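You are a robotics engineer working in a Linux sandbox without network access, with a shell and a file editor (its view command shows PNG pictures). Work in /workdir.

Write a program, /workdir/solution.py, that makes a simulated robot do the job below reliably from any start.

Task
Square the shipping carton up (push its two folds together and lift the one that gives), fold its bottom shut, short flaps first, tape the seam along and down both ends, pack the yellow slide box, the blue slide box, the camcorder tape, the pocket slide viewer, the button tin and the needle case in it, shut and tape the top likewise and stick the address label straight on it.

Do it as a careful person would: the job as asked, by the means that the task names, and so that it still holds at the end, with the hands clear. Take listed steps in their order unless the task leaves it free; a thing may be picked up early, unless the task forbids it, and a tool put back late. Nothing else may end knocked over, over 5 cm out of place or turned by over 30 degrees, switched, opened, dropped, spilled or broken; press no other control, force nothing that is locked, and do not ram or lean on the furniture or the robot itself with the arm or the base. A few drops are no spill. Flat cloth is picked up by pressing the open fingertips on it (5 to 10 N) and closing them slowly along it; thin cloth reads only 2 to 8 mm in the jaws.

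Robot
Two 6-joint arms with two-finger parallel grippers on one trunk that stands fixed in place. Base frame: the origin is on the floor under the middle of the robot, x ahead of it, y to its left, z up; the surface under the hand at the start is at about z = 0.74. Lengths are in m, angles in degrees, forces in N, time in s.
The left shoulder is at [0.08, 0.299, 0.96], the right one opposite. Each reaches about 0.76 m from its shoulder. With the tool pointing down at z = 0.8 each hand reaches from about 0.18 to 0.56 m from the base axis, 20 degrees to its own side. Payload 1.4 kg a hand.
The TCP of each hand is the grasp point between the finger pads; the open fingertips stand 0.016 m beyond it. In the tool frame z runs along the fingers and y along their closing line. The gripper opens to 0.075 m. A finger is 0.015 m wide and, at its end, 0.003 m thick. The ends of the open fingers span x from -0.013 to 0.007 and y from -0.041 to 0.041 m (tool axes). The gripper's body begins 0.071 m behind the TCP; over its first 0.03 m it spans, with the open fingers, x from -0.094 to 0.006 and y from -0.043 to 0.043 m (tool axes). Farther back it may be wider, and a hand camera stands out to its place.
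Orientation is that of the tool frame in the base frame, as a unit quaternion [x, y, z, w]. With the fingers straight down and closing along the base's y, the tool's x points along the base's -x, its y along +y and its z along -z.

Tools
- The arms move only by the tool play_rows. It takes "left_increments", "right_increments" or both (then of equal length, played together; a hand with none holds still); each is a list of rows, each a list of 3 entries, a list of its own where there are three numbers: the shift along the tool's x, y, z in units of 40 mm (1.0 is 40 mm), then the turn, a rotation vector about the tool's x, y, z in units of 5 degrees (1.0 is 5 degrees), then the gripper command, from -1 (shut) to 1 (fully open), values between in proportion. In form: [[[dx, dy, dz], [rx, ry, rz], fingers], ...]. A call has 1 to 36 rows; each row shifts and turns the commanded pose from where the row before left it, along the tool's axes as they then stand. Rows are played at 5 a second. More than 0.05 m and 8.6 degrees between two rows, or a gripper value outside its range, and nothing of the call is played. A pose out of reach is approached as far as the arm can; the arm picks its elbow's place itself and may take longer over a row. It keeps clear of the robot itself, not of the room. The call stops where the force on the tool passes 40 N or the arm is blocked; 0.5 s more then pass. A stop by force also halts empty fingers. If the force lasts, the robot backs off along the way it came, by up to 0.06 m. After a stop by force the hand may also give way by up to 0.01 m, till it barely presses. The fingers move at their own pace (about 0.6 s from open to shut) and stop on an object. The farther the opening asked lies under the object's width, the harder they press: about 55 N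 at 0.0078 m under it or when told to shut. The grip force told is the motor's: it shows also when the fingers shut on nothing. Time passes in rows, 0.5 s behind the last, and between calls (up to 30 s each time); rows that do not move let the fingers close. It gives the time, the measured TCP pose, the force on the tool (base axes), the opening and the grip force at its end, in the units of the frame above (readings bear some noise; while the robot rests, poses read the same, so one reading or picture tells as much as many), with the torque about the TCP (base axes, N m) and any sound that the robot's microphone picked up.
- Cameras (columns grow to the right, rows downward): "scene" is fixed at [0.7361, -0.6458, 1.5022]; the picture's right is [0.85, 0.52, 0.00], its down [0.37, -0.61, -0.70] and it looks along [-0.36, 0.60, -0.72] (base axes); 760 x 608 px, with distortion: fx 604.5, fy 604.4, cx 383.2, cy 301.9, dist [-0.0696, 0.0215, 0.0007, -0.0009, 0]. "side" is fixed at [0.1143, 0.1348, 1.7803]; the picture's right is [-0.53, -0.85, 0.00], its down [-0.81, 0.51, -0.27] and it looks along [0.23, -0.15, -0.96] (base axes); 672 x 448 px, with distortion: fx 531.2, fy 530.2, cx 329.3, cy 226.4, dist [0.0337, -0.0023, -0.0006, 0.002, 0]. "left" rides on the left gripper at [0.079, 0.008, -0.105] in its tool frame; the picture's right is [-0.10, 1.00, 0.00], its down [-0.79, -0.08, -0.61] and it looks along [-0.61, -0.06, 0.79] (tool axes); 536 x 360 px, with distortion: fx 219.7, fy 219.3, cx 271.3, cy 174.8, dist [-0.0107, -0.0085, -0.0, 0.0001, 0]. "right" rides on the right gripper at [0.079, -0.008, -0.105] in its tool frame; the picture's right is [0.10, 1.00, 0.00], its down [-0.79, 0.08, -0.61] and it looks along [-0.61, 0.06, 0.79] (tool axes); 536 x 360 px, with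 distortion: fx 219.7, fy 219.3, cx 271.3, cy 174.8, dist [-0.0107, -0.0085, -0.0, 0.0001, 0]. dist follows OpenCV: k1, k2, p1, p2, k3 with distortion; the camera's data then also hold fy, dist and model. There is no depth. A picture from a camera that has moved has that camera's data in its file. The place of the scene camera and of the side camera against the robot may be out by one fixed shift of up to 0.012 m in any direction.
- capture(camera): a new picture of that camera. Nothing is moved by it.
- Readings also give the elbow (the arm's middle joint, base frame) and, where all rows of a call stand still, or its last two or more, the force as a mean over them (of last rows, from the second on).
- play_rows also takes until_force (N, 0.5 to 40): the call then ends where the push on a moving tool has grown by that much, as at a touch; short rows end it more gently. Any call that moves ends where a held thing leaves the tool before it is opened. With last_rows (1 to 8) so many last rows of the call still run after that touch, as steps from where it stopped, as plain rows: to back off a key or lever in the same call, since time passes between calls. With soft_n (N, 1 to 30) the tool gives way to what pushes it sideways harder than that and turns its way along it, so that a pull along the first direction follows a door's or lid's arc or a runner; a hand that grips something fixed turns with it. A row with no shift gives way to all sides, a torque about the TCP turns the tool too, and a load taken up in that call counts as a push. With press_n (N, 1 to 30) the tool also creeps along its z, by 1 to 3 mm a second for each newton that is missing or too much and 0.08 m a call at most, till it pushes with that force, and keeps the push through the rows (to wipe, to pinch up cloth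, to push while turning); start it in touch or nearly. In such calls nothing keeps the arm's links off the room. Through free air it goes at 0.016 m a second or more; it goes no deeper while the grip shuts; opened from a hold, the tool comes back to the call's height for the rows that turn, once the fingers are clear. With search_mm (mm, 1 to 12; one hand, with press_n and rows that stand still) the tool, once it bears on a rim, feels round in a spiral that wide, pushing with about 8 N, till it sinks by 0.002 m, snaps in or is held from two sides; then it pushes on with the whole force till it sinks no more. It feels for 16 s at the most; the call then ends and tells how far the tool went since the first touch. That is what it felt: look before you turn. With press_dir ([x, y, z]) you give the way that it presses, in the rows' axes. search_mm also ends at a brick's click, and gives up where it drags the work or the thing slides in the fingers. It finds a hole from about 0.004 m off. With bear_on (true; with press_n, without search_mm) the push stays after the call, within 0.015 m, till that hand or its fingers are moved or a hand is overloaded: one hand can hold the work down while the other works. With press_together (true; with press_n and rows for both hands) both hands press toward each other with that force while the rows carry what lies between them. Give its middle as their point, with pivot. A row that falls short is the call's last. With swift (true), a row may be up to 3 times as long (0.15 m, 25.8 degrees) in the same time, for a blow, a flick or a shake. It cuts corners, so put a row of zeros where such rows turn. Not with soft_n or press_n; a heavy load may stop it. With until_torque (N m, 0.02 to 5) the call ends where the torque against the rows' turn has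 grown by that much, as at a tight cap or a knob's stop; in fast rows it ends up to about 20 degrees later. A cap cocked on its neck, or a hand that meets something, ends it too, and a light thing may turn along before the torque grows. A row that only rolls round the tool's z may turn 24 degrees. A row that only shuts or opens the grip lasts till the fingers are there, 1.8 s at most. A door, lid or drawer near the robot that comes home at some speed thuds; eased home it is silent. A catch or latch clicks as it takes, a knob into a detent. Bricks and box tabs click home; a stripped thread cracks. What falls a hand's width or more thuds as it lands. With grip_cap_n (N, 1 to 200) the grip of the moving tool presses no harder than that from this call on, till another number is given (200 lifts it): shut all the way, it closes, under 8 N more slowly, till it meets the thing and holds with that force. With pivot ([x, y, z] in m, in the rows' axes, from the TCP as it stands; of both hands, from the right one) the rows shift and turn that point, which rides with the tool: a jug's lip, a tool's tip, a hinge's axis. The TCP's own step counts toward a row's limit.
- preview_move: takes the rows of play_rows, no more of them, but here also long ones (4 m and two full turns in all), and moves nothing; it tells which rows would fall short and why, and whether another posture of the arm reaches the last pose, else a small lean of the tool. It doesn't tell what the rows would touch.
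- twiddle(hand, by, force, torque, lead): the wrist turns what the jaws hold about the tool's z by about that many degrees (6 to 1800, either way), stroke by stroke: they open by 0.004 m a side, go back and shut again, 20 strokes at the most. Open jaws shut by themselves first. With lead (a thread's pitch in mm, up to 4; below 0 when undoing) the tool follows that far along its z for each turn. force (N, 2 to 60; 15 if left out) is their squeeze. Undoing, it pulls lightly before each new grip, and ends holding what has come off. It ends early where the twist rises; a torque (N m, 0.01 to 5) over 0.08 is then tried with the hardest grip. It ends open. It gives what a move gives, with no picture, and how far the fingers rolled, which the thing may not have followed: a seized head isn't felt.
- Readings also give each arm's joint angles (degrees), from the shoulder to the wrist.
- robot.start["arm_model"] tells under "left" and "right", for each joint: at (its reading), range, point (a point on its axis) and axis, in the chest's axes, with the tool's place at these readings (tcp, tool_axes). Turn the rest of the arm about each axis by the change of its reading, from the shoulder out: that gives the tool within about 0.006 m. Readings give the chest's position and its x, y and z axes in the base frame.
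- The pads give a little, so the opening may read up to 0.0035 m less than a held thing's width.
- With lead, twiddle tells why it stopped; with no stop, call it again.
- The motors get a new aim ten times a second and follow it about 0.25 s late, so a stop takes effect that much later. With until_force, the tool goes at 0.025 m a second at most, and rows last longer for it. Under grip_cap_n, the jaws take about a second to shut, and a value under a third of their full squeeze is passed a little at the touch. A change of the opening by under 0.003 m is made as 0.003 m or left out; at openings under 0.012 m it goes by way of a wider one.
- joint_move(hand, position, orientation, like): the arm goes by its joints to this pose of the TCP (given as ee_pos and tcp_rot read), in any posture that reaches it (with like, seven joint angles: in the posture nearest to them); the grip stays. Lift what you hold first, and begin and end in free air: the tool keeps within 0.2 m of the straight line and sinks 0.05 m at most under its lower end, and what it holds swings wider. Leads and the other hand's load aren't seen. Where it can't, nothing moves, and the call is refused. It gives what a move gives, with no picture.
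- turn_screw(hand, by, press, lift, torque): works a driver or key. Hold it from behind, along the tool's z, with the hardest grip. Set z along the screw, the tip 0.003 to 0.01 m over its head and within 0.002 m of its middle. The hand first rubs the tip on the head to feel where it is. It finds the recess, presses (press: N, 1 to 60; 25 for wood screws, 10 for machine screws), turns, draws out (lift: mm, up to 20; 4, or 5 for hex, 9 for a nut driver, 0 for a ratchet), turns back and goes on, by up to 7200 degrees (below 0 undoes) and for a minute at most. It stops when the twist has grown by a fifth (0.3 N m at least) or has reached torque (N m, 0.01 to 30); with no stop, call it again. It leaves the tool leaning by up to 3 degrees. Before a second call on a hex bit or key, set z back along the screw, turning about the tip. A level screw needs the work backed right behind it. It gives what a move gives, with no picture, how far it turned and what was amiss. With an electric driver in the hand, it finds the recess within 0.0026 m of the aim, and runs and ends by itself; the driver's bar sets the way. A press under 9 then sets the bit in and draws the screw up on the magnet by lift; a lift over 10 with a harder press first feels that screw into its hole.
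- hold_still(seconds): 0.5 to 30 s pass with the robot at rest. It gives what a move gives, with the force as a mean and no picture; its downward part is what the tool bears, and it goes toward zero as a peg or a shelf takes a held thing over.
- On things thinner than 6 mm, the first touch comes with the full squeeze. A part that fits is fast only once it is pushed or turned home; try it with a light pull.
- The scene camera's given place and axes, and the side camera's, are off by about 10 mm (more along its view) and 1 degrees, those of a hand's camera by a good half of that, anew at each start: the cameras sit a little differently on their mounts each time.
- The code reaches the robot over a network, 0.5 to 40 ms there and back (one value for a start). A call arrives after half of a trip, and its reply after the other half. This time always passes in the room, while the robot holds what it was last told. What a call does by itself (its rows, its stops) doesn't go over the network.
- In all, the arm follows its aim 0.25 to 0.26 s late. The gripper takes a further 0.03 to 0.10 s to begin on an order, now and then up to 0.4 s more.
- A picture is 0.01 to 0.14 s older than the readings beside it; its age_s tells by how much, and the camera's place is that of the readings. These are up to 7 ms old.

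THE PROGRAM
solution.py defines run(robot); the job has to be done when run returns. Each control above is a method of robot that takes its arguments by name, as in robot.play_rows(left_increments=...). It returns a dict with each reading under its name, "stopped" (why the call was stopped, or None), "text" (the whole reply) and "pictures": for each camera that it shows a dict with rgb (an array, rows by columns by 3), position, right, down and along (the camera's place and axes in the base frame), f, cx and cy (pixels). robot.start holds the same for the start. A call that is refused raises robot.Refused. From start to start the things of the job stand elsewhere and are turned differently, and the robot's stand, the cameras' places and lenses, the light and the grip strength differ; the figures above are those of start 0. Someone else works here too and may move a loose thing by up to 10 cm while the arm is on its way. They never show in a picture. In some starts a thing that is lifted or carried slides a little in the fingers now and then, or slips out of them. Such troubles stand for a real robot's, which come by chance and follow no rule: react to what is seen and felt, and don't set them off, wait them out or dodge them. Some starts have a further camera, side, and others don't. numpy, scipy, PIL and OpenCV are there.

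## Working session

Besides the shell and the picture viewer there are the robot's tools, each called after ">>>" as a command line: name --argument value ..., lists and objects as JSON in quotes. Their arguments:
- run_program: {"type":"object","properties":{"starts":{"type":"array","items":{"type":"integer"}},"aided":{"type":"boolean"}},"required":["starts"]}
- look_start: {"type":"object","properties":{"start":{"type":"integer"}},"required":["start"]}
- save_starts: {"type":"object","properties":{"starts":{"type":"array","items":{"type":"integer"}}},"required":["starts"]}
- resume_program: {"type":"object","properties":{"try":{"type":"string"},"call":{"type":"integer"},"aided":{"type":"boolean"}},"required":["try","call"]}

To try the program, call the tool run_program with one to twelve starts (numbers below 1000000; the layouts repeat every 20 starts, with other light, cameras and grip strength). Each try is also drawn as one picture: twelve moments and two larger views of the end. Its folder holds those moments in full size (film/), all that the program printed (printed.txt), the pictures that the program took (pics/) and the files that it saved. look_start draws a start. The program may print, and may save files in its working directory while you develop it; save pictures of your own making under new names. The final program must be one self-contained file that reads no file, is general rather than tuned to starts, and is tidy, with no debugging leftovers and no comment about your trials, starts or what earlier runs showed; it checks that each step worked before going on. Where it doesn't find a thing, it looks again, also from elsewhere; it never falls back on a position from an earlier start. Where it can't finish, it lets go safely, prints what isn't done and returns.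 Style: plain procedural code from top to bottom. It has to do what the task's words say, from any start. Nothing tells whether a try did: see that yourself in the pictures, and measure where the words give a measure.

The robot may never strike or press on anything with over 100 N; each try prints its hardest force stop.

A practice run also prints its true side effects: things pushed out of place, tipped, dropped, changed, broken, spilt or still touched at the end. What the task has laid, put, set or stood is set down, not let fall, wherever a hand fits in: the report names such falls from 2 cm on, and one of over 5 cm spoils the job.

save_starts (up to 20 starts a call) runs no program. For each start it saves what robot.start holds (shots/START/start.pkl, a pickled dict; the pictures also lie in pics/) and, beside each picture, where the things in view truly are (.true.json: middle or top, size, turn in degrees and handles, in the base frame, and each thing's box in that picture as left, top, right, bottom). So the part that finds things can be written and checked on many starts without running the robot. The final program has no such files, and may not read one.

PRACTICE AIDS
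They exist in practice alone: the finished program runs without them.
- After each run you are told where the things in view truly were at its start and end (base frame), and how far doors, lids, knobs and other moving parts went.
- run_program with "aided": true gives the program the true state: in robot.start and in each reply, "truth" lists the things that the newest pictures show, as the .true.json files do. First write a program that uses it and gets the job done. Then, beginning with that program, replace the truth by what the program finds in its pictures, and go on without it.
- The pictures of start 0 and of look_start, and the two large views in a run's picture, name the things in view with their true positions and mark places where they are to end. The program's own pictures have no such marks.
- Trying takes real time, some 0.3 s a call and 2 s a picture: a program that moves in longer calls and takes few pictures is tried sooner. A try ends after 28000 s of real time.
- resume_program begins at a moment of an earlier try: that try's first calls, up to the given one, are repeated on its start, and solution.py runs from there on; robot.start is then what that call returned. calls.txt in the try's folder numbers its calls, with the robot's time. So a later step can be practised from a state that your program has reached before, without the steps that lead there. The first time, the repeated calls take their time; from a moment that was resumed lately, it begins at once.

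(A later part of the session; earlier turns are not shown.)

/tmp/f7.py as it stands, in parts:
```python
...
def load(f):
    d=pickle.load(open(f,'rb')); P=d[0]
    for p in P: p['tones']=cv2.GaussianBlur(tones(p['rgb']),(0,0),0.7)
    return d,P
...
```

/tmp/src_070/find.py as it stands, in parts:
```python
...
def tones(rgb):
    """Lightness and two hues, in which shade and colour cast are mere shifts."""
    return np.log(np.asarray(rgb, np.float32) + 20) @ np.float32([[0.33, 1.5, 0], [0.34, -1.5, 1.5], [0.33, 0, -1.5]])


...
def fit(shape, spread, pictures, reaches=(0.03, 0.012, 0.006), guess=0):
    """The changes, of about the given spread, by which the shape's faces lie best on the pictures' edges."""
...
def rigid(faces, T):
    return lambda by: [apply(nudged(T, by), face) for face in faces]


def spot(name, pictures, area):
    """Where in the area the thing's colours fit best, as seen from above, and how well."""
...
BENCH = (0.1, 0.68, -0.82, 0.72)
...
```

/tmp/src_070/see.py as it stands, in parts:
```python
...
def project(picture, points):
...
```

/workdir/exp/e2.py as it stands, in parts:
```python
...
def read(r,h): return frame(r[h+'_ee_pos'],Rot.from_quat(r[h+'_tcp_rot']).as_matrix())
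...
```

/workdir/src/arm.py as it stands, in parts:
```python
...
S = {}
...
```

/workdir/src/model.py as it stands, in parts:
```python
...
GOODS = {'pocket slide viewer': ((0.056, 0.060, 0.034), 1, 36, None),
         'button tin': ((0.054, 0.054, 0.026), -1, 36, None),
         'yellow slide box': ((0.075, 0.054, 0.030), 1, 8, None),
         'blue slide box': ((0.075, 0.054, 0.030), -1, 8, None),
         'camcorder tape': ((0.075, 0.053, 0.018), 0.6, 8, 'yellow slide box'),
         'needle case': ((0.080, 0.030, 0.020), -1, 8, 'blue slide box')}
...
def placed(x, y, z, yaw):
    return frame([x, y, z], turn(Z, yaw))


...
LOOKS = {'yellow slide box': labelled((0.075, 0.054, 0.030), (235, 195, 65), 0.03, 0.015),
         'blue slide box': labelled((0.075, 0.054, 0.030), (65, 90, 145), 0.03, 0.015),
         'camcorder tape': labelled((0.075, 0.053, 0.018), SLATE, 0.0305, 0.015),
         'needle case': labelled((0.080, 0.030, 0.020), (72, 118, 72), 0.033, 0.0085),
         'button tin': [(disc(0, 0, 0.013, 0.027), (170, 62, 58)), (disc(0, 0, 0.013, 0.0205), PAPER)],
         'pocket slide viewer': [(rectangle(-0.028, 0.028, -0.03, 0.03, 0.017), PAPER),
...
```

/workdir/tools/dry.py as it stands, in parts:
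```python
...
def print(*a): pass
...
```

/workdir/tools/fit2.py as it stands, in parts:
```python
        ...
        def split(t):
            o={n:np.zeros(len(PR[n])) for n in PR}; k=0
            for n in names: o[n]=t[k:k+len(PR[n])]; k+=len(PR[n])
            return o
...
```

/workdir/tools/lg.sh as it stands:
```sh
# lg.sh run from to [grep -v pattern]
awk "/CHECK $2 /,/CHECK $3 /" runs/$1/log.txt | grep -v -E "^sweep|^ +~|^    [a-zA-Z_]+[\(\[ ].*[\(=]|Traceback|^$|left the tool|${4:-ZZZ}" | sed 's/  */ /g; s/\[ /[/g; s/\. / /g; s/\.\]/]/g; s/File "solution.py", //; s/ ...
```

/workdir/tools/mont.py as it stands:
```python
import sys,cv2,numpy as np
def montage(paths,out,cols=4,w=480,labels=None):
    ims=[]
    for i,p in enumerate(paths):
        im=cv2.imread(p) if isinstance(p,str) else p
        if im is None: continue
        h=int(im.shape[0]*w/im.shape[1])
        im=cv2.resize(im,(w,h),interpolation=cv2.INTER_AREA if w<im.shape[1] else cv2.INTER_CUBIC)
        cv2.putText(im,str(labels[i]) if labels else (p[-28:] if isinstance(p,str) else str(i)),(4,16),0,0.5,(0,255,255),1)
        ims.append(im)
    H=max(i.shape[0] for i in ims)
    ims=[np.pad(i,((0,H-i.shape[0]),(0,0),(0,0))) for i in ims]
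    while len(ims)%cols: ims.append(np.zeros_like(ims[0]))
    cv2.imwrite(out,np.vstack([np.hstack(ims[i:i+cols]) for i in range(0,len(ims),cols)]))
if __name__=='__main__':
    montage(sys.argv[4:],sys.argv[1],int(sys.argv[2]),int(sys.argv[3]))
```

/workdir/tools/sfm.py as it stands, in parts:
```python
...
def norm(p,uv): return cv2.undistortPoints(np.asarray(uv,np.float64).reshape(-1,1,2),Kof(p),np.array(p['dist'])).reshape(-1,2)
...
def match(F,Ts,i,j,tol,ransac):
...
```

```bash
cd /workdir && cat tools/sv.py; python3 - <<'E'
import sys,pickle,glob,cv2,numpy as np
ims=[]
for r,n in (('720',80),('720',102),('308',56),('1201',56),('1409',75),('412',64)):
    f=glob.glob(f'runs/071_start{r}/snap_{n:03d}_*.pkl')[0]
    d=pickle.load(open(f,'rb'))
    p=[p for p in d[0] if p['name']=='right'][0]
    im=np.ascontiguousarray(p['rgb'][...,::-1]); im=cv2.resize(im,(536,360))
    cv2.putText(im,f'{r} {n}',(5,20),0,0.7,(0,255,0),2); ims.append(im)
cv2.imwrite('v/m.png',np.vstack([np.hstack(ims[i:i+3]) for i in (0,3)]))
E
```

```text
# sv.py run 'pat[:cam],...' cols width [cx cy cz r]: montage of snaps with the fitted faces
exec(open('/workdir/tools/lib.py').read())
r,pat=sys.argv[1:3]; cols=int(sys.argv[3]); w=int(sys.argv[4]); ims=[];labs=[]
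for r in r.split(','):
  for q in pat.split(','):
    q,_,cams=q.partition(':')
    for f in sorted(glob.glob(f'{rd(r)}/snap_{q}*.pkl')):
        d=pickle.load(open(f,'rb'))
        for p in d[0]:
            if cams and p['name'][0] not in cams: continue
            im=p['rgb'][...,::-1].copy()
            if len(d)>4 and len(sys.argv)<6: im=drawn(p,d[4],w)
            elif p['name'] in HANDS: im=cv2.resize(cv2.rotate(im,cv2.ROTATE_180)[:,28:508],(w,w*3//4),interpolation=cv2.INTER_CUBIC)
            else:
                v=np.array(sys.argv[5:9] or [0.37,-0.06,0.87,0.25],float); c=v[:3]; u=project(p,c); k=w/(2*v[3]*p['f']/np.linalg.norm(c-p['T'][:3,3]))
                im=cv2.warpAffine(im,np.array([[k,0,w/2-k*u[0]],[0,k,w*3/8-k*u[1]]]),(w,w*3//4),flags=cv2.INTER_CUBIC)
            ims.append((255*(im/255.)**0.8).astype(np.uint8)); labs.append(r[-2:]+' '+os.path.basename(f)[5:-4])
montage(ims,'/workdir/v/m.png',cols,w,labs)
```

View /workdir/v/m.png

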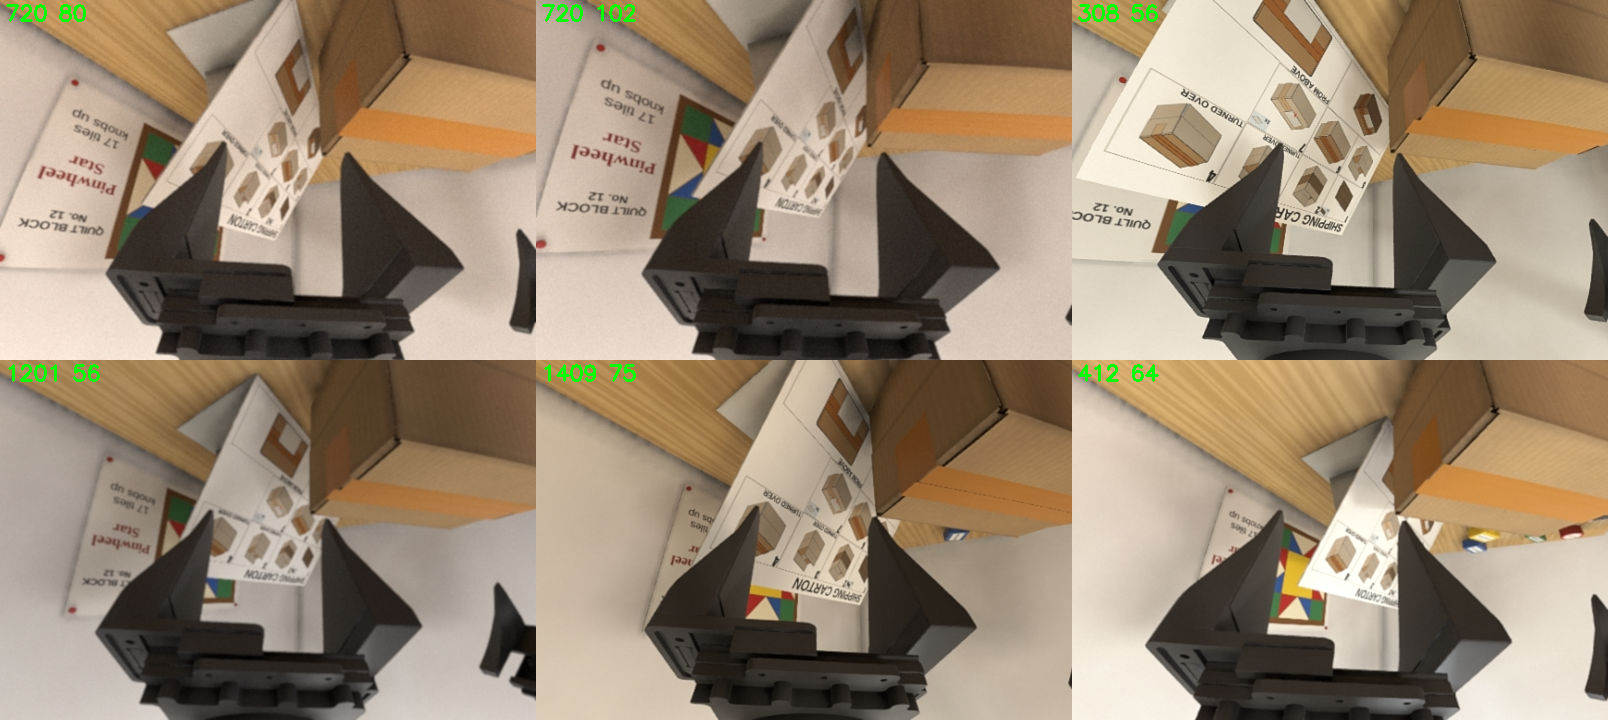

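```bash
cd /workdir && for s in 308 720 1201 1716; do echo "== $s"; sh tools/lg.sh 071_start$s upright ZZ | tail -n 16 | cut -c1-420; done
```

```text
== 308
CHECK pocket1 687 t 796.8 wall 1492
97 button tin [.242 .169 .761] -31 [.71 .83] vs truth [-12 -0 -1] -32 tilt 0
98 pick [.4, -.051, .799] -58.0 90 fbf=90 lbf=89 lw=87 | l [.242 .163 .752] e[4 0 1] f[0 2 4] w52.8 r [.279 -.298 1.054] e[3 2 -1] f[-2 0 5] w0.0
99 carton [.328 -.097 .799] -57.3 by [6 -2 0] .5 th 91 [-0 1 2 -2] s0.55 vs truth [-10 -1 -0] 1.1 tilt 0 rbf=89
100 stow [.405, -.055, .799] -60.0 90 bbf=90 fbf=90 rbf=89 | l [.338 -.178 .778] e[2 -3 6] f[0 -1 0] w52.8 r [.279 -.298 1.054] e[3 2 -1] f[-2 0 5] w0.0
CHECK button1 715 t 826.0 wall 1535
101 yellow slide box [.504 .122 .762] 15 [.79 .75] vs truth [-13 5 -2] 1 tilt 0
102 pick [.402, -.058, .799] -60.0 90 fbf=90 lbf=89 lw=87 | l [.526 .129 .751] e[1 2 -1] f[0 0 0] w53.8 r [.279 -.298 1.054] e[3 2 -1] f[-2 0 5] w0.0
103 carton [.328 -.101 .799] -58.8 by [-0 -4 1] -1.5 th 92 [1 -1 0 -1] s0.60 vs truth [-10 1 -0] 1.4 tilt 0 rbf=89
104 stow [.402, -.058, .799] -60.0 90 bbf=90 fbf=90 lbf=89 rbf=89 | l [.369 -.099 .777] e[1 -1 4] f[1 0 -1] w53.8 r [.279 -.298 1.054] e[3 2 -1] f[-2 0 5] w0.0
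CHECK yellow1 747 t 855.7 wall 1574
105 blue slide box [.419 .276 .758] 166 [.87 .75] vs truth [-15 5 -3] 1 tilt 10
106 pick [.402, -.058, .799] -60.0 90 lw=87 | l [.446 .271 .752] e[5 1 5] f[0 0 -1] w57.0 r [.279 -.298 1.054] e[3 2 -1] f[-2 0 5] w0.0
FAILED the left arm cannot reach a pose on its way (joints [-55 62 -76 83 -6 1]) ['pack', 'persist', 'stow', 'travel', 'go', 'move']
107 failed [.402, -.058, .799] -60.0 90 lw=87 | l [.447 .271 .804] e[6 1 7] f[-1 0 4] w53.1 r [.279 -.298 1.054] e[3 2 -1] f[-2 0 5] w0.0
 SLIPPED left
== 720

CHECK upright 743 t 858.0 wall 1595
117 pocket slide viewer [.302 .354 .762] 149 [.89 .71] vs truth [8 -4 -4] -2 tilt 0
118 pick [.4, -.014, .799] -56.0 90 lw=89 | l [.305 .359 .751] e[1 0 1] f[2 2 -6] w55.7 r [.277 -.299 1.048] e[0 1 -8] f[-4 -1 7] w0.0
119 carton [.327 -.065 .799] -58.4 by [-4 4 -0] -.2 th 91 [1 -0 1 0] s0.59 vs truth [-10 -7 -0] -2.3 tilt 0 rbf=89
120 stow [.401, -.014, .799] -56.0 90 bbf=90 fbf=90 rbf=89 | l [.394 -.111 .778] e[1 -5 4] f[2 -1 -2] w55.7 r [.277 -.299 1.048] e[0 1 -8] f[-4 -1 7] w0.0
CHECK pocket1 770 t 886.2 wall 1632
121 button tin [.276 .199 .759] -30 [.72 .79] vs truth [-0 -9 -3] 17 tilt 0 | TXT 774 left hand out of reach, approached as far as the arm can: row 9 (row 9: the arm would meet the robot's body; short by .001 m and 4.0 degrees) | TXT 775 left hand out of reach, approached as far as the arm can: row 1 (row 1: the arm would meet the robot's body; short by .003 m and 7.0 degrees) | TXT 776 left hand out of reach, approa
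FAILED an arm keeps falling short of its way ['pack', 'persist', 'stow', 'pick', 'go', 'move', 'play']
122 failed [.404, -.012, .799] -56.0 90 fbf=90 lbf=89 lw=89 | l [.288 .199 .808] e[9 -6 26] f[24 -8 -112] w74.6 r [.277 -.299 1.048] e[0 1 -8] f[-4 -1 7] w0.0 | TXT 790 left hand out of reach, approached as far as the arm can: row 1 (row 1: the arm would meet the robot's body; short by .007 m and 7.0 degrees) | TXT 791 left hand out of reach, approached as far as the arm can: row 1 (row 1: the arm would meet the robo
== 1201

CHECK upright 662 t 789.9 wall 1542
93 pocket slide viewer [.205 .295 .766] -88 [.86 .61] vs truth [-1 33 -0] 2 tilt 0
met at .0 | l [.209 .29 .769] e[4 0 8] f[-1 -2 -11] w75.0 r [.278 -.299 1.049] e[1 1 -7] f[-3 -1 8] w0.0
94 pick [.396, -.034, .799] -59.0 90 lbf=89 lw=87 | l [.208 .289 .762] e[3 0 1] f[0 -1 -3] w0.0 r [.278 -.299 1.049] e[1 1 -7] f[-3 -1 8] w0.0
95 pocket slide viewer [.185 .251 .767] -84 [.76 .73] vs truth [-13 6 1] 1 tilt 0 | TXT 681 left hand out of reach, approached as far as the arm can: row 14 (row 14: the arm would meet the robot's body; short by .011 m and 5.0 degrees) | TXT 682 left hand out of reach, approached as far as the arm can: row 1 (row 1: the arm would meet the robot's body; short by .022 m and 5.0 degrees) | TXT 683 left hand out of reach
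FAILED an arm keeps falling short of its way ['pack', 'persist', 'stow', 'pick', 'hover', 'travel', 'go', 'move', 'play']
96 failed [.396, -.034, .799] -59.0 90 lw=87 | l [.18 .283 .905] e[-11 31 83] f[-1 1 18] w75.0 r [.278 -.299 1.049] e[1 1 -7] f[-3 -1 8] w0.0 | TXT 697 left hand out of reach, approached as far as the arm can: row 1 (row 1: the arm would meet the robot's body; short by .035 m and 4.0 degrees) | TXT 698 left hand out of reach, approached as far as the arm can: row 1 (row 1: the arm would meet the robot's body; short b
== 1716

CHECK upright 495 t 588.6 wall 1064
87 pocket slide viewer [.459 .418 .763] -80 [.73 .45] vs truth [223 118 -3] 10 tilt 0
88 pick [.399, -.022, .799] -57.0 90 | l [.464 .422 .751] e[-1 2 1] f[2 0 -4] w0.0 r [.28 -.298 1.054] e[3 2 -1] f[-2 -1 5] w0.0
89 pocket slide viewer [.456 .417 .765] -79 [.74 .42] vs truth [220 117 -1] 11 tilt 0
90 pick [.399, -.022, .799] -57.0 90 | l [.463 .419 .752] e[2 1 1] f[2 0 -3] w0.0 r [.28 -.298 1.054] e[3 2 -1] f[-2 -1 5] w0.0
91 pocket slide viewer [.435 .564 .76 ] -92 [.74 .22] vs truth [199 264 -6] -2 tilt 0
92 pocket slide viewer [.683 .582 .767] -17 [.71 .16] vs truth [447 282 1] -17 tilt 0
FAILED the pocket slide viewer is nowhere to be seen ['pack', 'persist', 'stow', 'pick', 'hover', 'require']
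93 failed [.399, -.022, .799] -57.0 90 | l [.276 .298 1.054] e[0 -2 -1] f[0 0 0] w74.9 r [.28 -.299 1.054] e[3 1 -1] f[-2 -1 5] w0.0
```

```bash
cd /workdir && grep -h "viewer" runs/071_start1716/log.txt | sed 's/  */ /g'; echo; grep -h "viewer" runs/071_start1201/log.txt | sed 's/  */ /g'; python3 - <<'E'
import sys
sys.argv=['']
exec(open('/workdir/tools/lib.py').read())
ims=[];labs=[]
for r,n in (('1716',87),('1716',91),('1201',93),('1201',95),('720',121),('720',122)):
    f=glob.glob(f'runs/071_start{r}/snap_{n:03d}_*.pkl')[0]
    d=pickle.load(open(f,'rb'))
    print(r,n,d[3]['left_joint angles'])
    for p in d[0]:
        if p['name']=='right': continue
        im=p['rgb'][...,::-1].copy()
        if len(d)>4:
            for face in d[4]: cv2.polylines(im,[project(p,face).astype(np.int32)],True,(0,255,0))
        ims.append(cv2.resize(im,(480,360))); labs.append(f'{r} {n}')
montage(ims,'/workdir/v/m.png',4,480,labs)
E
```

```text
0 pocket slide viewer [0.23 0.301 0.766] -91 [0.92 0.79] vs truth [-6. 1. 0.] -1 tilt 0
1 pocket slide viewer [0.676 0.562 0.765] 163 [0.71 0.27] vs truth [440. 262. -1.] -17 tilt 0
9 pocket slide viewer [0.461 0.416 0.763] -79 [0.69 0.43] vs truth [225. 116. -3.] 11 tilt 0
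17 pocket slide viewer [0.469 0.418 0.763] -80 [0.69 0.4 ] vs truth [233. 118. -3.] 10 tilt 0
31 pocket slide viewer [0.477 0.421 0.766] -80 [0.66 0.43] vs truth [241. 121. -0.] 10 tilt 0
73 pocket slide viewer [0.469 0.417 0.763] -83 [0.69 0.41] vs truth [233. 117. -3.] 7 tilt 0
87 pocket slide viewer [0.459 0.418 0.763] -80 [0.73 0.45] vs truth [223. 118. -3.] 10 tilt 0
89 pocket slide viewer [0.456 0.417 0.765] -79 [0.74 0.42] vs truth [220. 117. -1.] 11 tilt 0
91 pocket slide viewer [0.435 0.564 0.76 ] -92 [0.74 0.22] vs truth [199. 264. -6.] -2 tilt 0
92 pocket slide viewer [0.683 0.582 0.767] -17 [0.71 0.16] vs truth [447. 282. 1.] -17 tilt 0
FAILED the pocket slide viewer is nowhere to be seen ['pack', 'persist', 'stow', 'pick', 'hover', 'require']

0 pocket slide viewer [0.211 0.306 0.765] -88 [0.9 0.76] vs truth [-14. 5. -1.] 2 tilt 0
1 pocket slide viewer [0.647 0.537 0.763] -171 [0.78 0.23] vs truth [422. 236. -3.] 9 tilt 0
15 pocket slide viewer [ 0.493 -0.33 0.763] 92 [0.72 0.34] vs truth [ 268. -631. -3.] 2 tilt 0
79 pocket slide viewer [0.647 0.544 0.766] 13 [0.73 0.36] vs truth [422. 243. -0.] 13 tilt 0
93 pocket slide viewer [0.205 0.295 0.766] -88 [0.86 0.61] vs truth [-1. 33. -0.] 2 tilt 0
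95 pocket slide viewer [0.185 0.251 0.767] -84 [0.76 0.73] vs truth [-13. 6. 1.] 1 tilt 0
1716 87 [-18.5, 23.2, 0.0, 119.2, 1.3, 82.7, -7.1]
1716 91 [-18.4, 20.8, 0.0, 122.4, -0.2, 85.3, -3.7]
1201 93 [-10.4, 1.3, 0.0, 139.8, 55.8, 66.7, -99.2]
1201 95 [-8.0, -0.9, 0.0, 141.6, 54.5, 65.4, -95.8]
720 121 [6.7, 7.9, 0.0, 135.6, 44.4, 54.0, -99.6]
720 122 [14.8, -11.9, 0.0, 160.5, 0.7, 73.0, -23.9]
```

View /workdir/v/m.png

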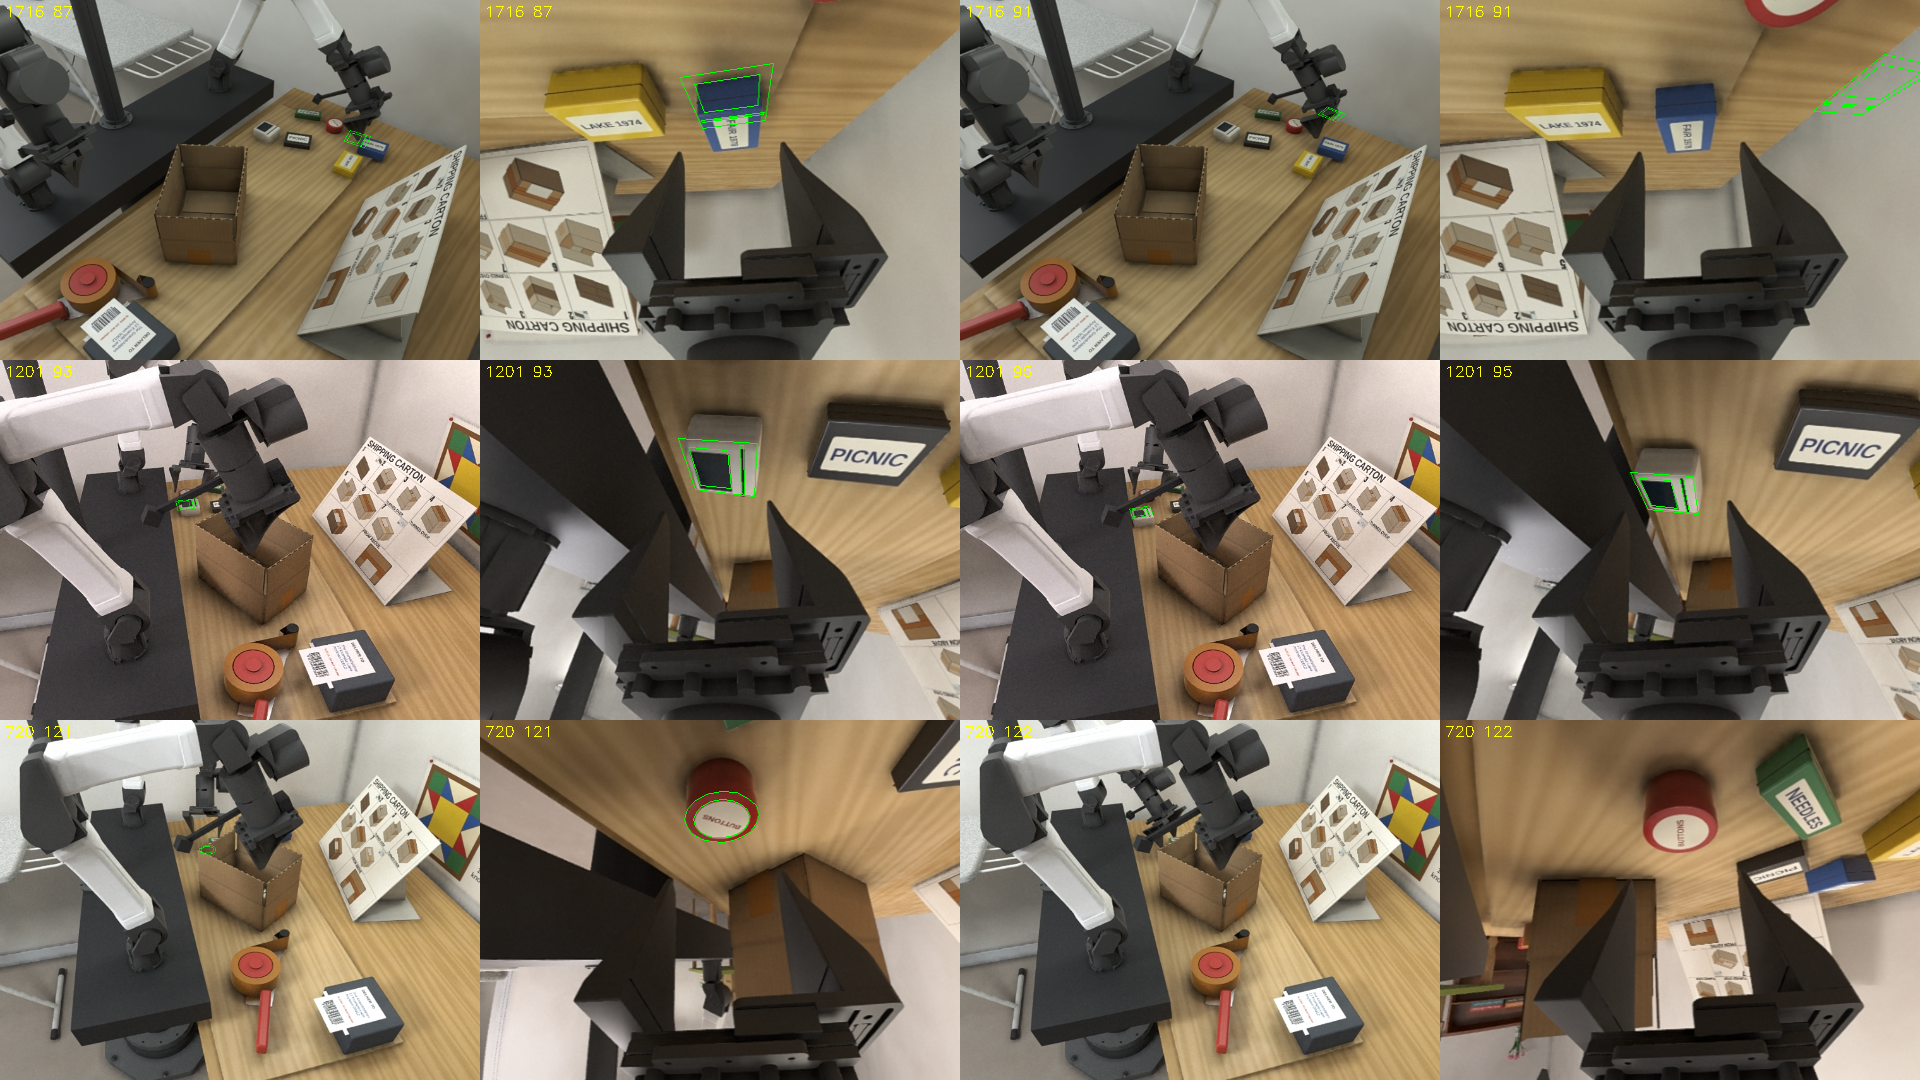

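```bash
cd /workdir && cat tools/lib.py; cat src/kin.py; python3 - <<'E'
import sys
sys.argv=['']
exec(open('/workdir/tools/lib.py').read())
ims=[];labs=[]
for r,n in (('1716',1),('1716',9),('1201',1)):
    f=glob.glob(f'runs/071_start{r}/snap_{n:03d}_*.pkl')[0]
    d=pickle.load(open(f,'rb'))
    for p in d[0]:
        im=p['rgb'][...,::-1].copy()
        im[p['clear']==0]//=2
        ims.append(cv2.resize(im,(480,360))); labs.append(f'{r} {n}')
montage(ims,'/workdir/v/m.png',3,480,labs)
E
```

```text
import sys,pickle,glob,os,json
sys.path.insert(0,'/workdir/tools')
from mont import montage
for _p in ['kin','arm','see','model','find','job','run']:
    if os.path.exists(f'/workdir/src/{_p}.py'): exec(compile(open(f'/workdir/src/{_p}.py').read(),_p+'.py','exec'))
np.set_printoptions(precision=3,suppress=True,linewidth=200)
def rd(r): return (glob.glob(f'/workdir/runs/{r}')+glob.glob(f'/workdir/runs/{r}*'))[0]
def snaps(r,pat='*'): return [pickle.load(open(f,'rb')) for f in sorted(glob.glob(f'{rd(r)}/snap_{pat}.pkl'))]
def plan(p,x0,x1,y0,y1,z,step,tick=0.02,T=np.eye(4)):
    im=sample(p,apply(T,grid(x0,x1,y0,y1,z,step)))[...,::-1].copy()
    for x in np.arange(np.ceil(x0/tick)*tick,x1,tick):
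        cv2.putText(im,'%d'%round(x*1000),(0,int((x1-x)/step)+4),0,0.4,(255,0,0),1)
        for y in np.arange(np.ceil(y0/tick)*tick,y1,tick):
            cv2.circle(im,(int(round((y1-y)/step)),int(round((x1-x)/step))),1,(255,255,0),-1)
    for y in np.arange(np.ceil(y0/tick)*tick,y1,tick): cv2.putText(im,'%d'%round(y*1000),(int((y1-y)/step)-12,10),0,0.4,(255,0,0),1)
    return im
def survey_of(r):
    st,n=pickle.load(open(rd(r)+'/ck_cal.pkl','rb')); S.update(st); S.setdefault('things',{})
    pics=pickle.load(open(rd(r)+'/survey.pkl','rb'))
    if isinstance(pics,tuple):
        pics=pics[0]; S['mount'].update(S['fixed'])
        for p in pics: p['joints']={h:p['q'] if h==p['name'] else joints_for(h,PARK[h]) for h in HANDS}; p['gaps']=dict.fromkeys(HANDS,0.075)
    return pics
def tri(obs):
    H=np.zeros((3,3)); g=np.zeros(3)
    for p,uv in obs:
        r=p['T'][:3,:3]@bearings(p,uv)[0]; A=np.eye(3)-np.outer(r,r); H+=A; g+=A@p['T'][:3,3]
    return np.linalg.solve(H,g)
def cloud(pics):
    F=[features(p,S['free'].get(p['name'],np.full(p['rgb'].shape[:2],255,np.uint8))) for p in pics]; out=[]
    for i in range(len(pics)):
        for j in range(i):
            A,B=pics[i]['T'],pics[j]['T']; a,b=matches(F[i],F[j],A,B)
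            if len(a)==0: continue
            ra,rb=a@A[:3,:3].T,b@B[:3,:3].T; d=B[:3,3]-A[:3,3]; c=(ra*rb).sum(1)
            s=(ra@d-c*(rb@d))/(1-c*c); t=(c*(ra@d)-rb@d)/(1-c*c); P=A[:3,3]+ra*s[:,None]; Q=B[:3,3]+rb*t[:,None]
            k=(c<0.96)&(np.linalg.norm(P-Q,axis=1)<0.002); out.append(np.c_[(P+Q)[k]/2,np.tile([i,j],(k.sum(),1))])
    return np.vstack(out)
def truth_of(i):
    T={}
    for f in glob.glob(f'/workdir/shots/{i}/pics/*.true.json'):
        d=json.load(open(f))
        for t in (d if isinstance(d,list) else d['things']): T[t['name']]=t
    return T
S.setdefault('carried',{})
def ready(p,P=None,w=None):
    p['tones']=tones(p['rgb'])
    if P is None: P={h:(p['T']@inverse(S['mount'][h]) if p['name']==h else PARK[h]) for h in HANDS}
    p['clear']=clear_of(p,[balls(h,joints_for(h,P[h]),0.075 if w is None else w[h+'_width']) for h in HANDS]); return p
def drawn(p,faces,w=520,zoom=True):
    f,s=ticks(faces); V=np.vstack(faces); a,b=f@V,s@V; m=(a+b)/2
    seen=(sample(p,m[None],p['clear'])[0]>0)&~hidden(faces,p['T'][:3,3],m)
    u=project(p,m); H,W=p['rgb'].shape[:2]; ok=(u>0).all(1)&(u<[W,H]).all(1)
    lo,hi=(u[ok].min(0)-15,u[ok].max(0)+15) if ok.any() and zoom else (np.zeros(2),vec(W,H))
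    k=min(w/(hi-lo)[0],w*.75/(hi-lo)[1])*(-1 if p['name'] in HANDS else 1); c=(lo+hi)/2
    im=cv2.warpAffine(p['rgb'][...,::-1],np.array([[k,0,w/2-k*c[0]],[0,k,w*3/8-k*c[1]]]),(w,w*3//4),flags=cv2.INTER_CUBIC)
    for q in u[seen]: cv2.circle(im,tuple(np.round((q-c)*k+[w/2,w*3/8]).astype(int).tolist()),1,(255,255,0),-1)
    return im
import re
from contextlib import suppress

import numpy as np
import cv2
from scipy.spatial.transform import Rotation as Rot
from scipy.optimize import least_squares

HANDS = ('left', 'right')
SIDE = {'left': 1.0, 'right': -1.0}
X, Y, Z = np.eye(3)
DOWN = np.diag([-1.0, 1.0, -1.0])
LIMITS = np.array([[-148, 148], [-88, 118], [-70, 85], [-88, 88], [-88, 88], [-118, 118]], float)
LINKS = np.array([[0.02, 0, 0], [0, 0, 0.264], [0.245, 0, 0.06], [0.074, 0, 0], [0.1663, 0, 0], [0, 0, -0.044]])
SHOULDERS = {hand: np.array([0.06, 0.3 * SIDE[hand], 0.96]) for hand in HANDS}
AXES = (Z, Y, Y, Y, Z, X)
TOOL_AT_ZERO = np.array([[0, 0, 1.0], [0, 1, 0], [-1, 0, 0]])
# The robot's base, in a frame that is made level with the bench once that has been seen.
BASE = np.eye(4)


def vec(*a):
    return np.array(a, float)


def unit(v):
    return np.asarray(v, float) / np.linalg.norm(v)


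def turn(axis, degrees):
    """Rotation by the axis' length times the degrees, of which there may be many."""
    if np.ndim(degrees) == 0:
        return cv2.Rodrigues(np.asarray(axis, float) * np.radians(degrees))[0]
    return Rot.from_rotvec(np.outer(degrees, axis), degrees=True).as_matrix().reshape(*np.shape(degrees), 3, 3)


def rotvec(R):
    return np.degrees(Rot.from_matrix(R).as_rotvec())


def frame(p, R=np.eye(3)):
    T = np.zeros(np.broadcast_shapes(np.shape(p)[:-1], R.shape[:-2]) + (4, 4))
    T[..., :3, :3], T[..., :3, 3], T[..., 3, 3] = R, p, 1
    return T


def inverse(T):
    return frame(-T[:3, :3].T @ T[:3, 3], T[:3, :3].T)


def apply(T, points):
    return np.asarray(points, float) @ T[:3, :3].T + T[:3, 3]


def joints_of(reply, hand):
    q, s = reply[hand + '_joint angles'], -SIDE[hand]
    return vec(s * q[0], q[1], q[3] - 90, q[4], -s * (q[5] - 90), s * q[6])


def chain(hand, q):
    """Tool frame, joint points and joint axes for the joint angles q."""
    R = BASE[:3, :3] @ turn(Z, 0 * q[..., 0])
    p = BASE[:3, 3] + R @ SHOULDERS[hand]
    points, axes = [], []
    for k, (axis, link) in enumerate(zip(AXES, LINKS)):
        points.append(p)
        axes.append(R @ axis)
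        R = R @ turn(axis, q[..., k])
        p = p + R @ link
    return frame(p, R @ TOOL_AT_ZERO), np.stack(points, -2), np.stack(axes, -2)


def forward(hand, q):
    return chain(hand, q)[0]


def angle_of(y, x):
    return np.degrees(np.arctan2(y, x))


def joints_for(hand, T):
    """Joint angles, elbow up, that put the tool at T."""
    T = inverse(BASE) @ T
    w = T[..., :3, :] @ vec(-0.044, 0, -0.1663, 1) - SHOULDERS[hand]
    a1 = angle_of(w[..., 1], w[..., 0])
    z = (turn(Z, -a1) @ T[..., :3, :3])[..., 2]
    pitch = (angle_of(-z[..., 2], z[..., 0]) + 90) % 360 - 90
    a5 = np.degrees(np.arcsin(np.clip(z[..., 1], -1, 1)))
    r = np.hypot(w[..., 0], w[..., 1]) - 0.02 - 0.074 * np.cos(np.radians(pitch))
    h = w[..., 2] + 0.074 * np.sin(np.radians(pitch))
    upper, fore = 0.264, np.hypot(0.245, 0.06)
    fold = (r * r + h * h - upper ** 2 - fore ** 2) / (2 * upper * fore)
    bend = np.arccos(np.clip(fold, -1, 1))
    a2 = angle_of(r, h) - angle_of(fore * np.sin(bend), upper + fore * np.cos(bend))
    a3 = np.degrees(bend) - angle_of(0.245, 0.06)
    rest = np.swapaxes(turn(Z, a1) @ turn(Y, pitch) @ turn(Z, a5), -1, -2) @ T[..., :3, :3]
    return np.stack([a1, a2, a3, pitch - a2 - a3, a5, angle_of(rest[..., 2, 1], rest[..., 1, 1])], -1)


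def margin(hand, T):
    """Degrees that the nearest joint has left at the pose T."""
    q = joints_for(hand, T)
    return np.minimum(q - LIMITS[:, 0], LIMITS[:, 1] - q).min(-1)


def aim(yaw=0.0, lean=0.0, roll=0.0):
    """Tool axes: fingers leant from straight down toward the heading yaw, then rolled."""
    return turn(Z, yaw) @ turn(Y, -lean) @ DOWN @ turn(Z, roll)
```

View /workdir/v/m.png

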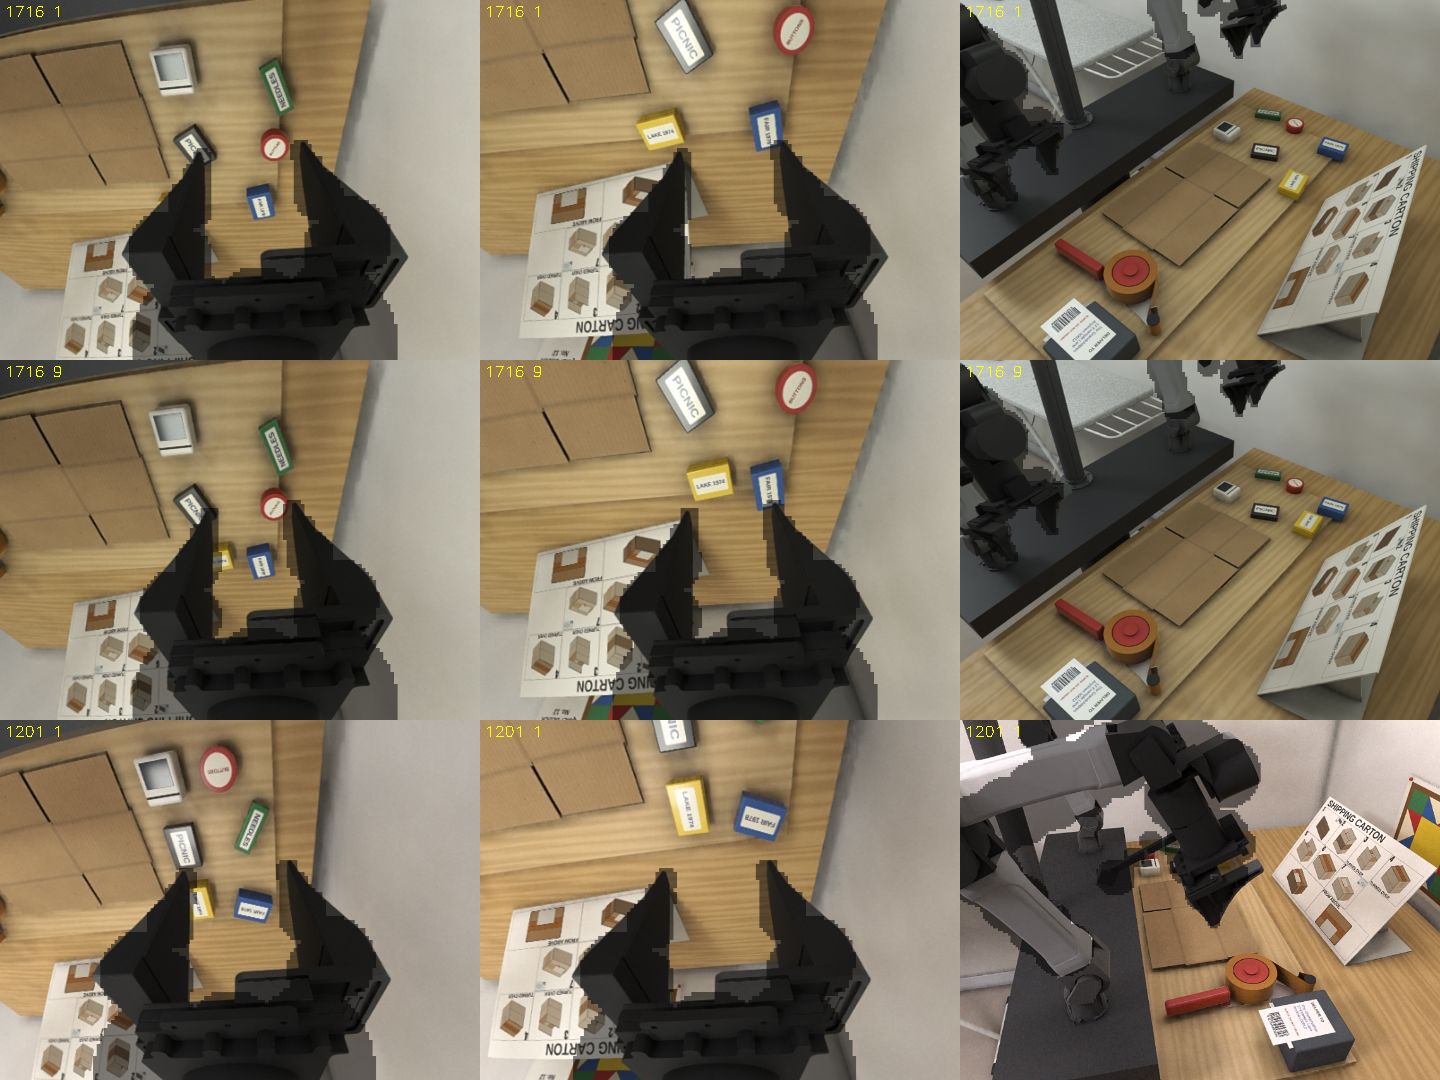

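```bash
cd /workdir && ls runs | sed 's/_start.*//' | uniq -c | tail -12 | tr '\n' ' '; df -h . | tail -1; cat > tools/tloc.py <<'E'
import sys,time
args=sys.argv[1:]; sys.argv=['']
exec(open('/workdir/tools/lib.py').read())
saw=lambda *a:None
def cases(pat):
    for d in sorted(glob.glob(f'/workdir/runs/{pat}')):
        if not os.path.exists(d+'/log.txt'): continue
        for line in open(d+'/log.txt'):
            m=re.match(r'(\d+) ('+'|'.join(GOODS)+r') \[.*vs truth',line)
            if m:
                f=glob.glob(f'{d}/snap_{int(m[1]):03d}_{m[2].split()[-1]}.pkl')
                if f: yield f[0],m[2]
def load(f,name):
    d=pickle.load(open(f,'rb'))
    pics=[dict(p,tones=cv2.GaussianBlur(tones(p['rgb']),(0,0),0.7)) for p in d[0]]
    S.update(d[5]); S['solids']={}; S['things']=dict(S['things'])
    t=d[1][name]
    return pics,placed(*t['centre'],t['yaw']),d
E
python3 - <<'E'
exec(open('/workdir/tools/tloc.py').read())
for p in ('071*','070*','069*','068*'):
    c=list(cases(p)); print(p,len(c),sum('viewer' in n for _,n in c))
f,n=c[0] if c else list(cases('071*'))[0]
pics,T,d=load(f,n); t=time.time(); r=spot(n,pics,BENCH); print(time.time()-t); t=time.time(); fit(rigid([face for face, _ in LOOKS[n]], r[0]), (0.004, 0.004, 0.002, 6), pics, (0.012, 0.006)); print(time.time()-t)
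E
cat runs/07[01]*/log.txt | grep -E "^[0-9]+ (pocket|button|yellow|blue|camcorder|needle|tape gun|address)" | python3 -c "
import sys,re,numpy as np
R={}
for l in sys.stdin:
    m=re.match(r'\d+ ([a-z ]+) \[.*?\] \S+ \[(.*?)\] vs truth \[(.*?)\]',l)
    if m and len(m[2].split())==2:
        s=np.array(m[2].split(),float); e=np.linalg.norm(np.array(m[3].split(),float)[:2]); R.setdefault((m[1],e>45),[]).append(s)
for k,v in sorted(R.items()):
    v=np.array(v); print(k,len(v),np.percentile(v[:,0],[0,5,50,100]).round(2),np.percentile(v[:,1],[0,5,50,100]).round(2),np.percentile(v.sum(1),[0,5,50,100]).round(2))
"
```

```text
      1 060       1 061       1 062       4 063       1 064       1 065       4 066       4 067       4 068       8 069      10 070      12 071 /dev/vda        252G   13G   69G  16% /
071* 140 75
070* 31 5
069* 15 1
068* 28 5
0.6454164981842041
0.015341997146606445
('address label', np.False_) 31 [0.87 0.9  0.95 0.96] [0.61 0.62 0.67 0.74] [1.52 1.54 1.62 1.68]
('address label', np.True_) 8 [0.6  0.64 0.75 0.79] [0.01 0.04 0.15 0.28] [0.74 0.76 0.9  0.97]
('blue slide box', np.False_) 39 [0.58 0.78 0.89 0.93] [0.59 0.64 0.79 0.85] [1.28 1.44 1.67 1.77]
('button tin', np.False_) 37 [0.61 0.68 0.83 0.9 ] [0.74 0.81 0.85 0.89] [1.44 1.49 1.68 1.77]
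('camcorder tape', np.False_) 47 [0.68 0.72 0.85 0.91] [0.65 0.74 0.8  0.86] [1.38 1.51 1.64 1.73]
('needle case', np.False_) 33 [0.71 0.74 0.82 0.88] [0.61 0.7  0.81 0.87] [1.32 1.48 1.64 1.72]
('pocket slide viewer', np.False_) 75 [0.68 0.75 0.88 0.93] [0.41 0.6  0.74 0.83] [1.13 1.42 1.62 1.75]
('pocket slide viewer', np.True_) 27 [0.66 0.67 0.71 0.78] [0.16 0.22 0.34 0.53] [0.87 0.93 1.06 1.28]
('tape gun', np.False_) 117 [0.66 0.72 0.8  0.9 ] [0.67 0.72 0.77 0.83] [1.41 1.47 1.58 1.7 ]
('yellow slide box', np.False_) 45 [0.71 0.75 0.85 0.91] [0.64 0.66 0.81 0.89] [1.45 1.48 1.66 1.75]
```

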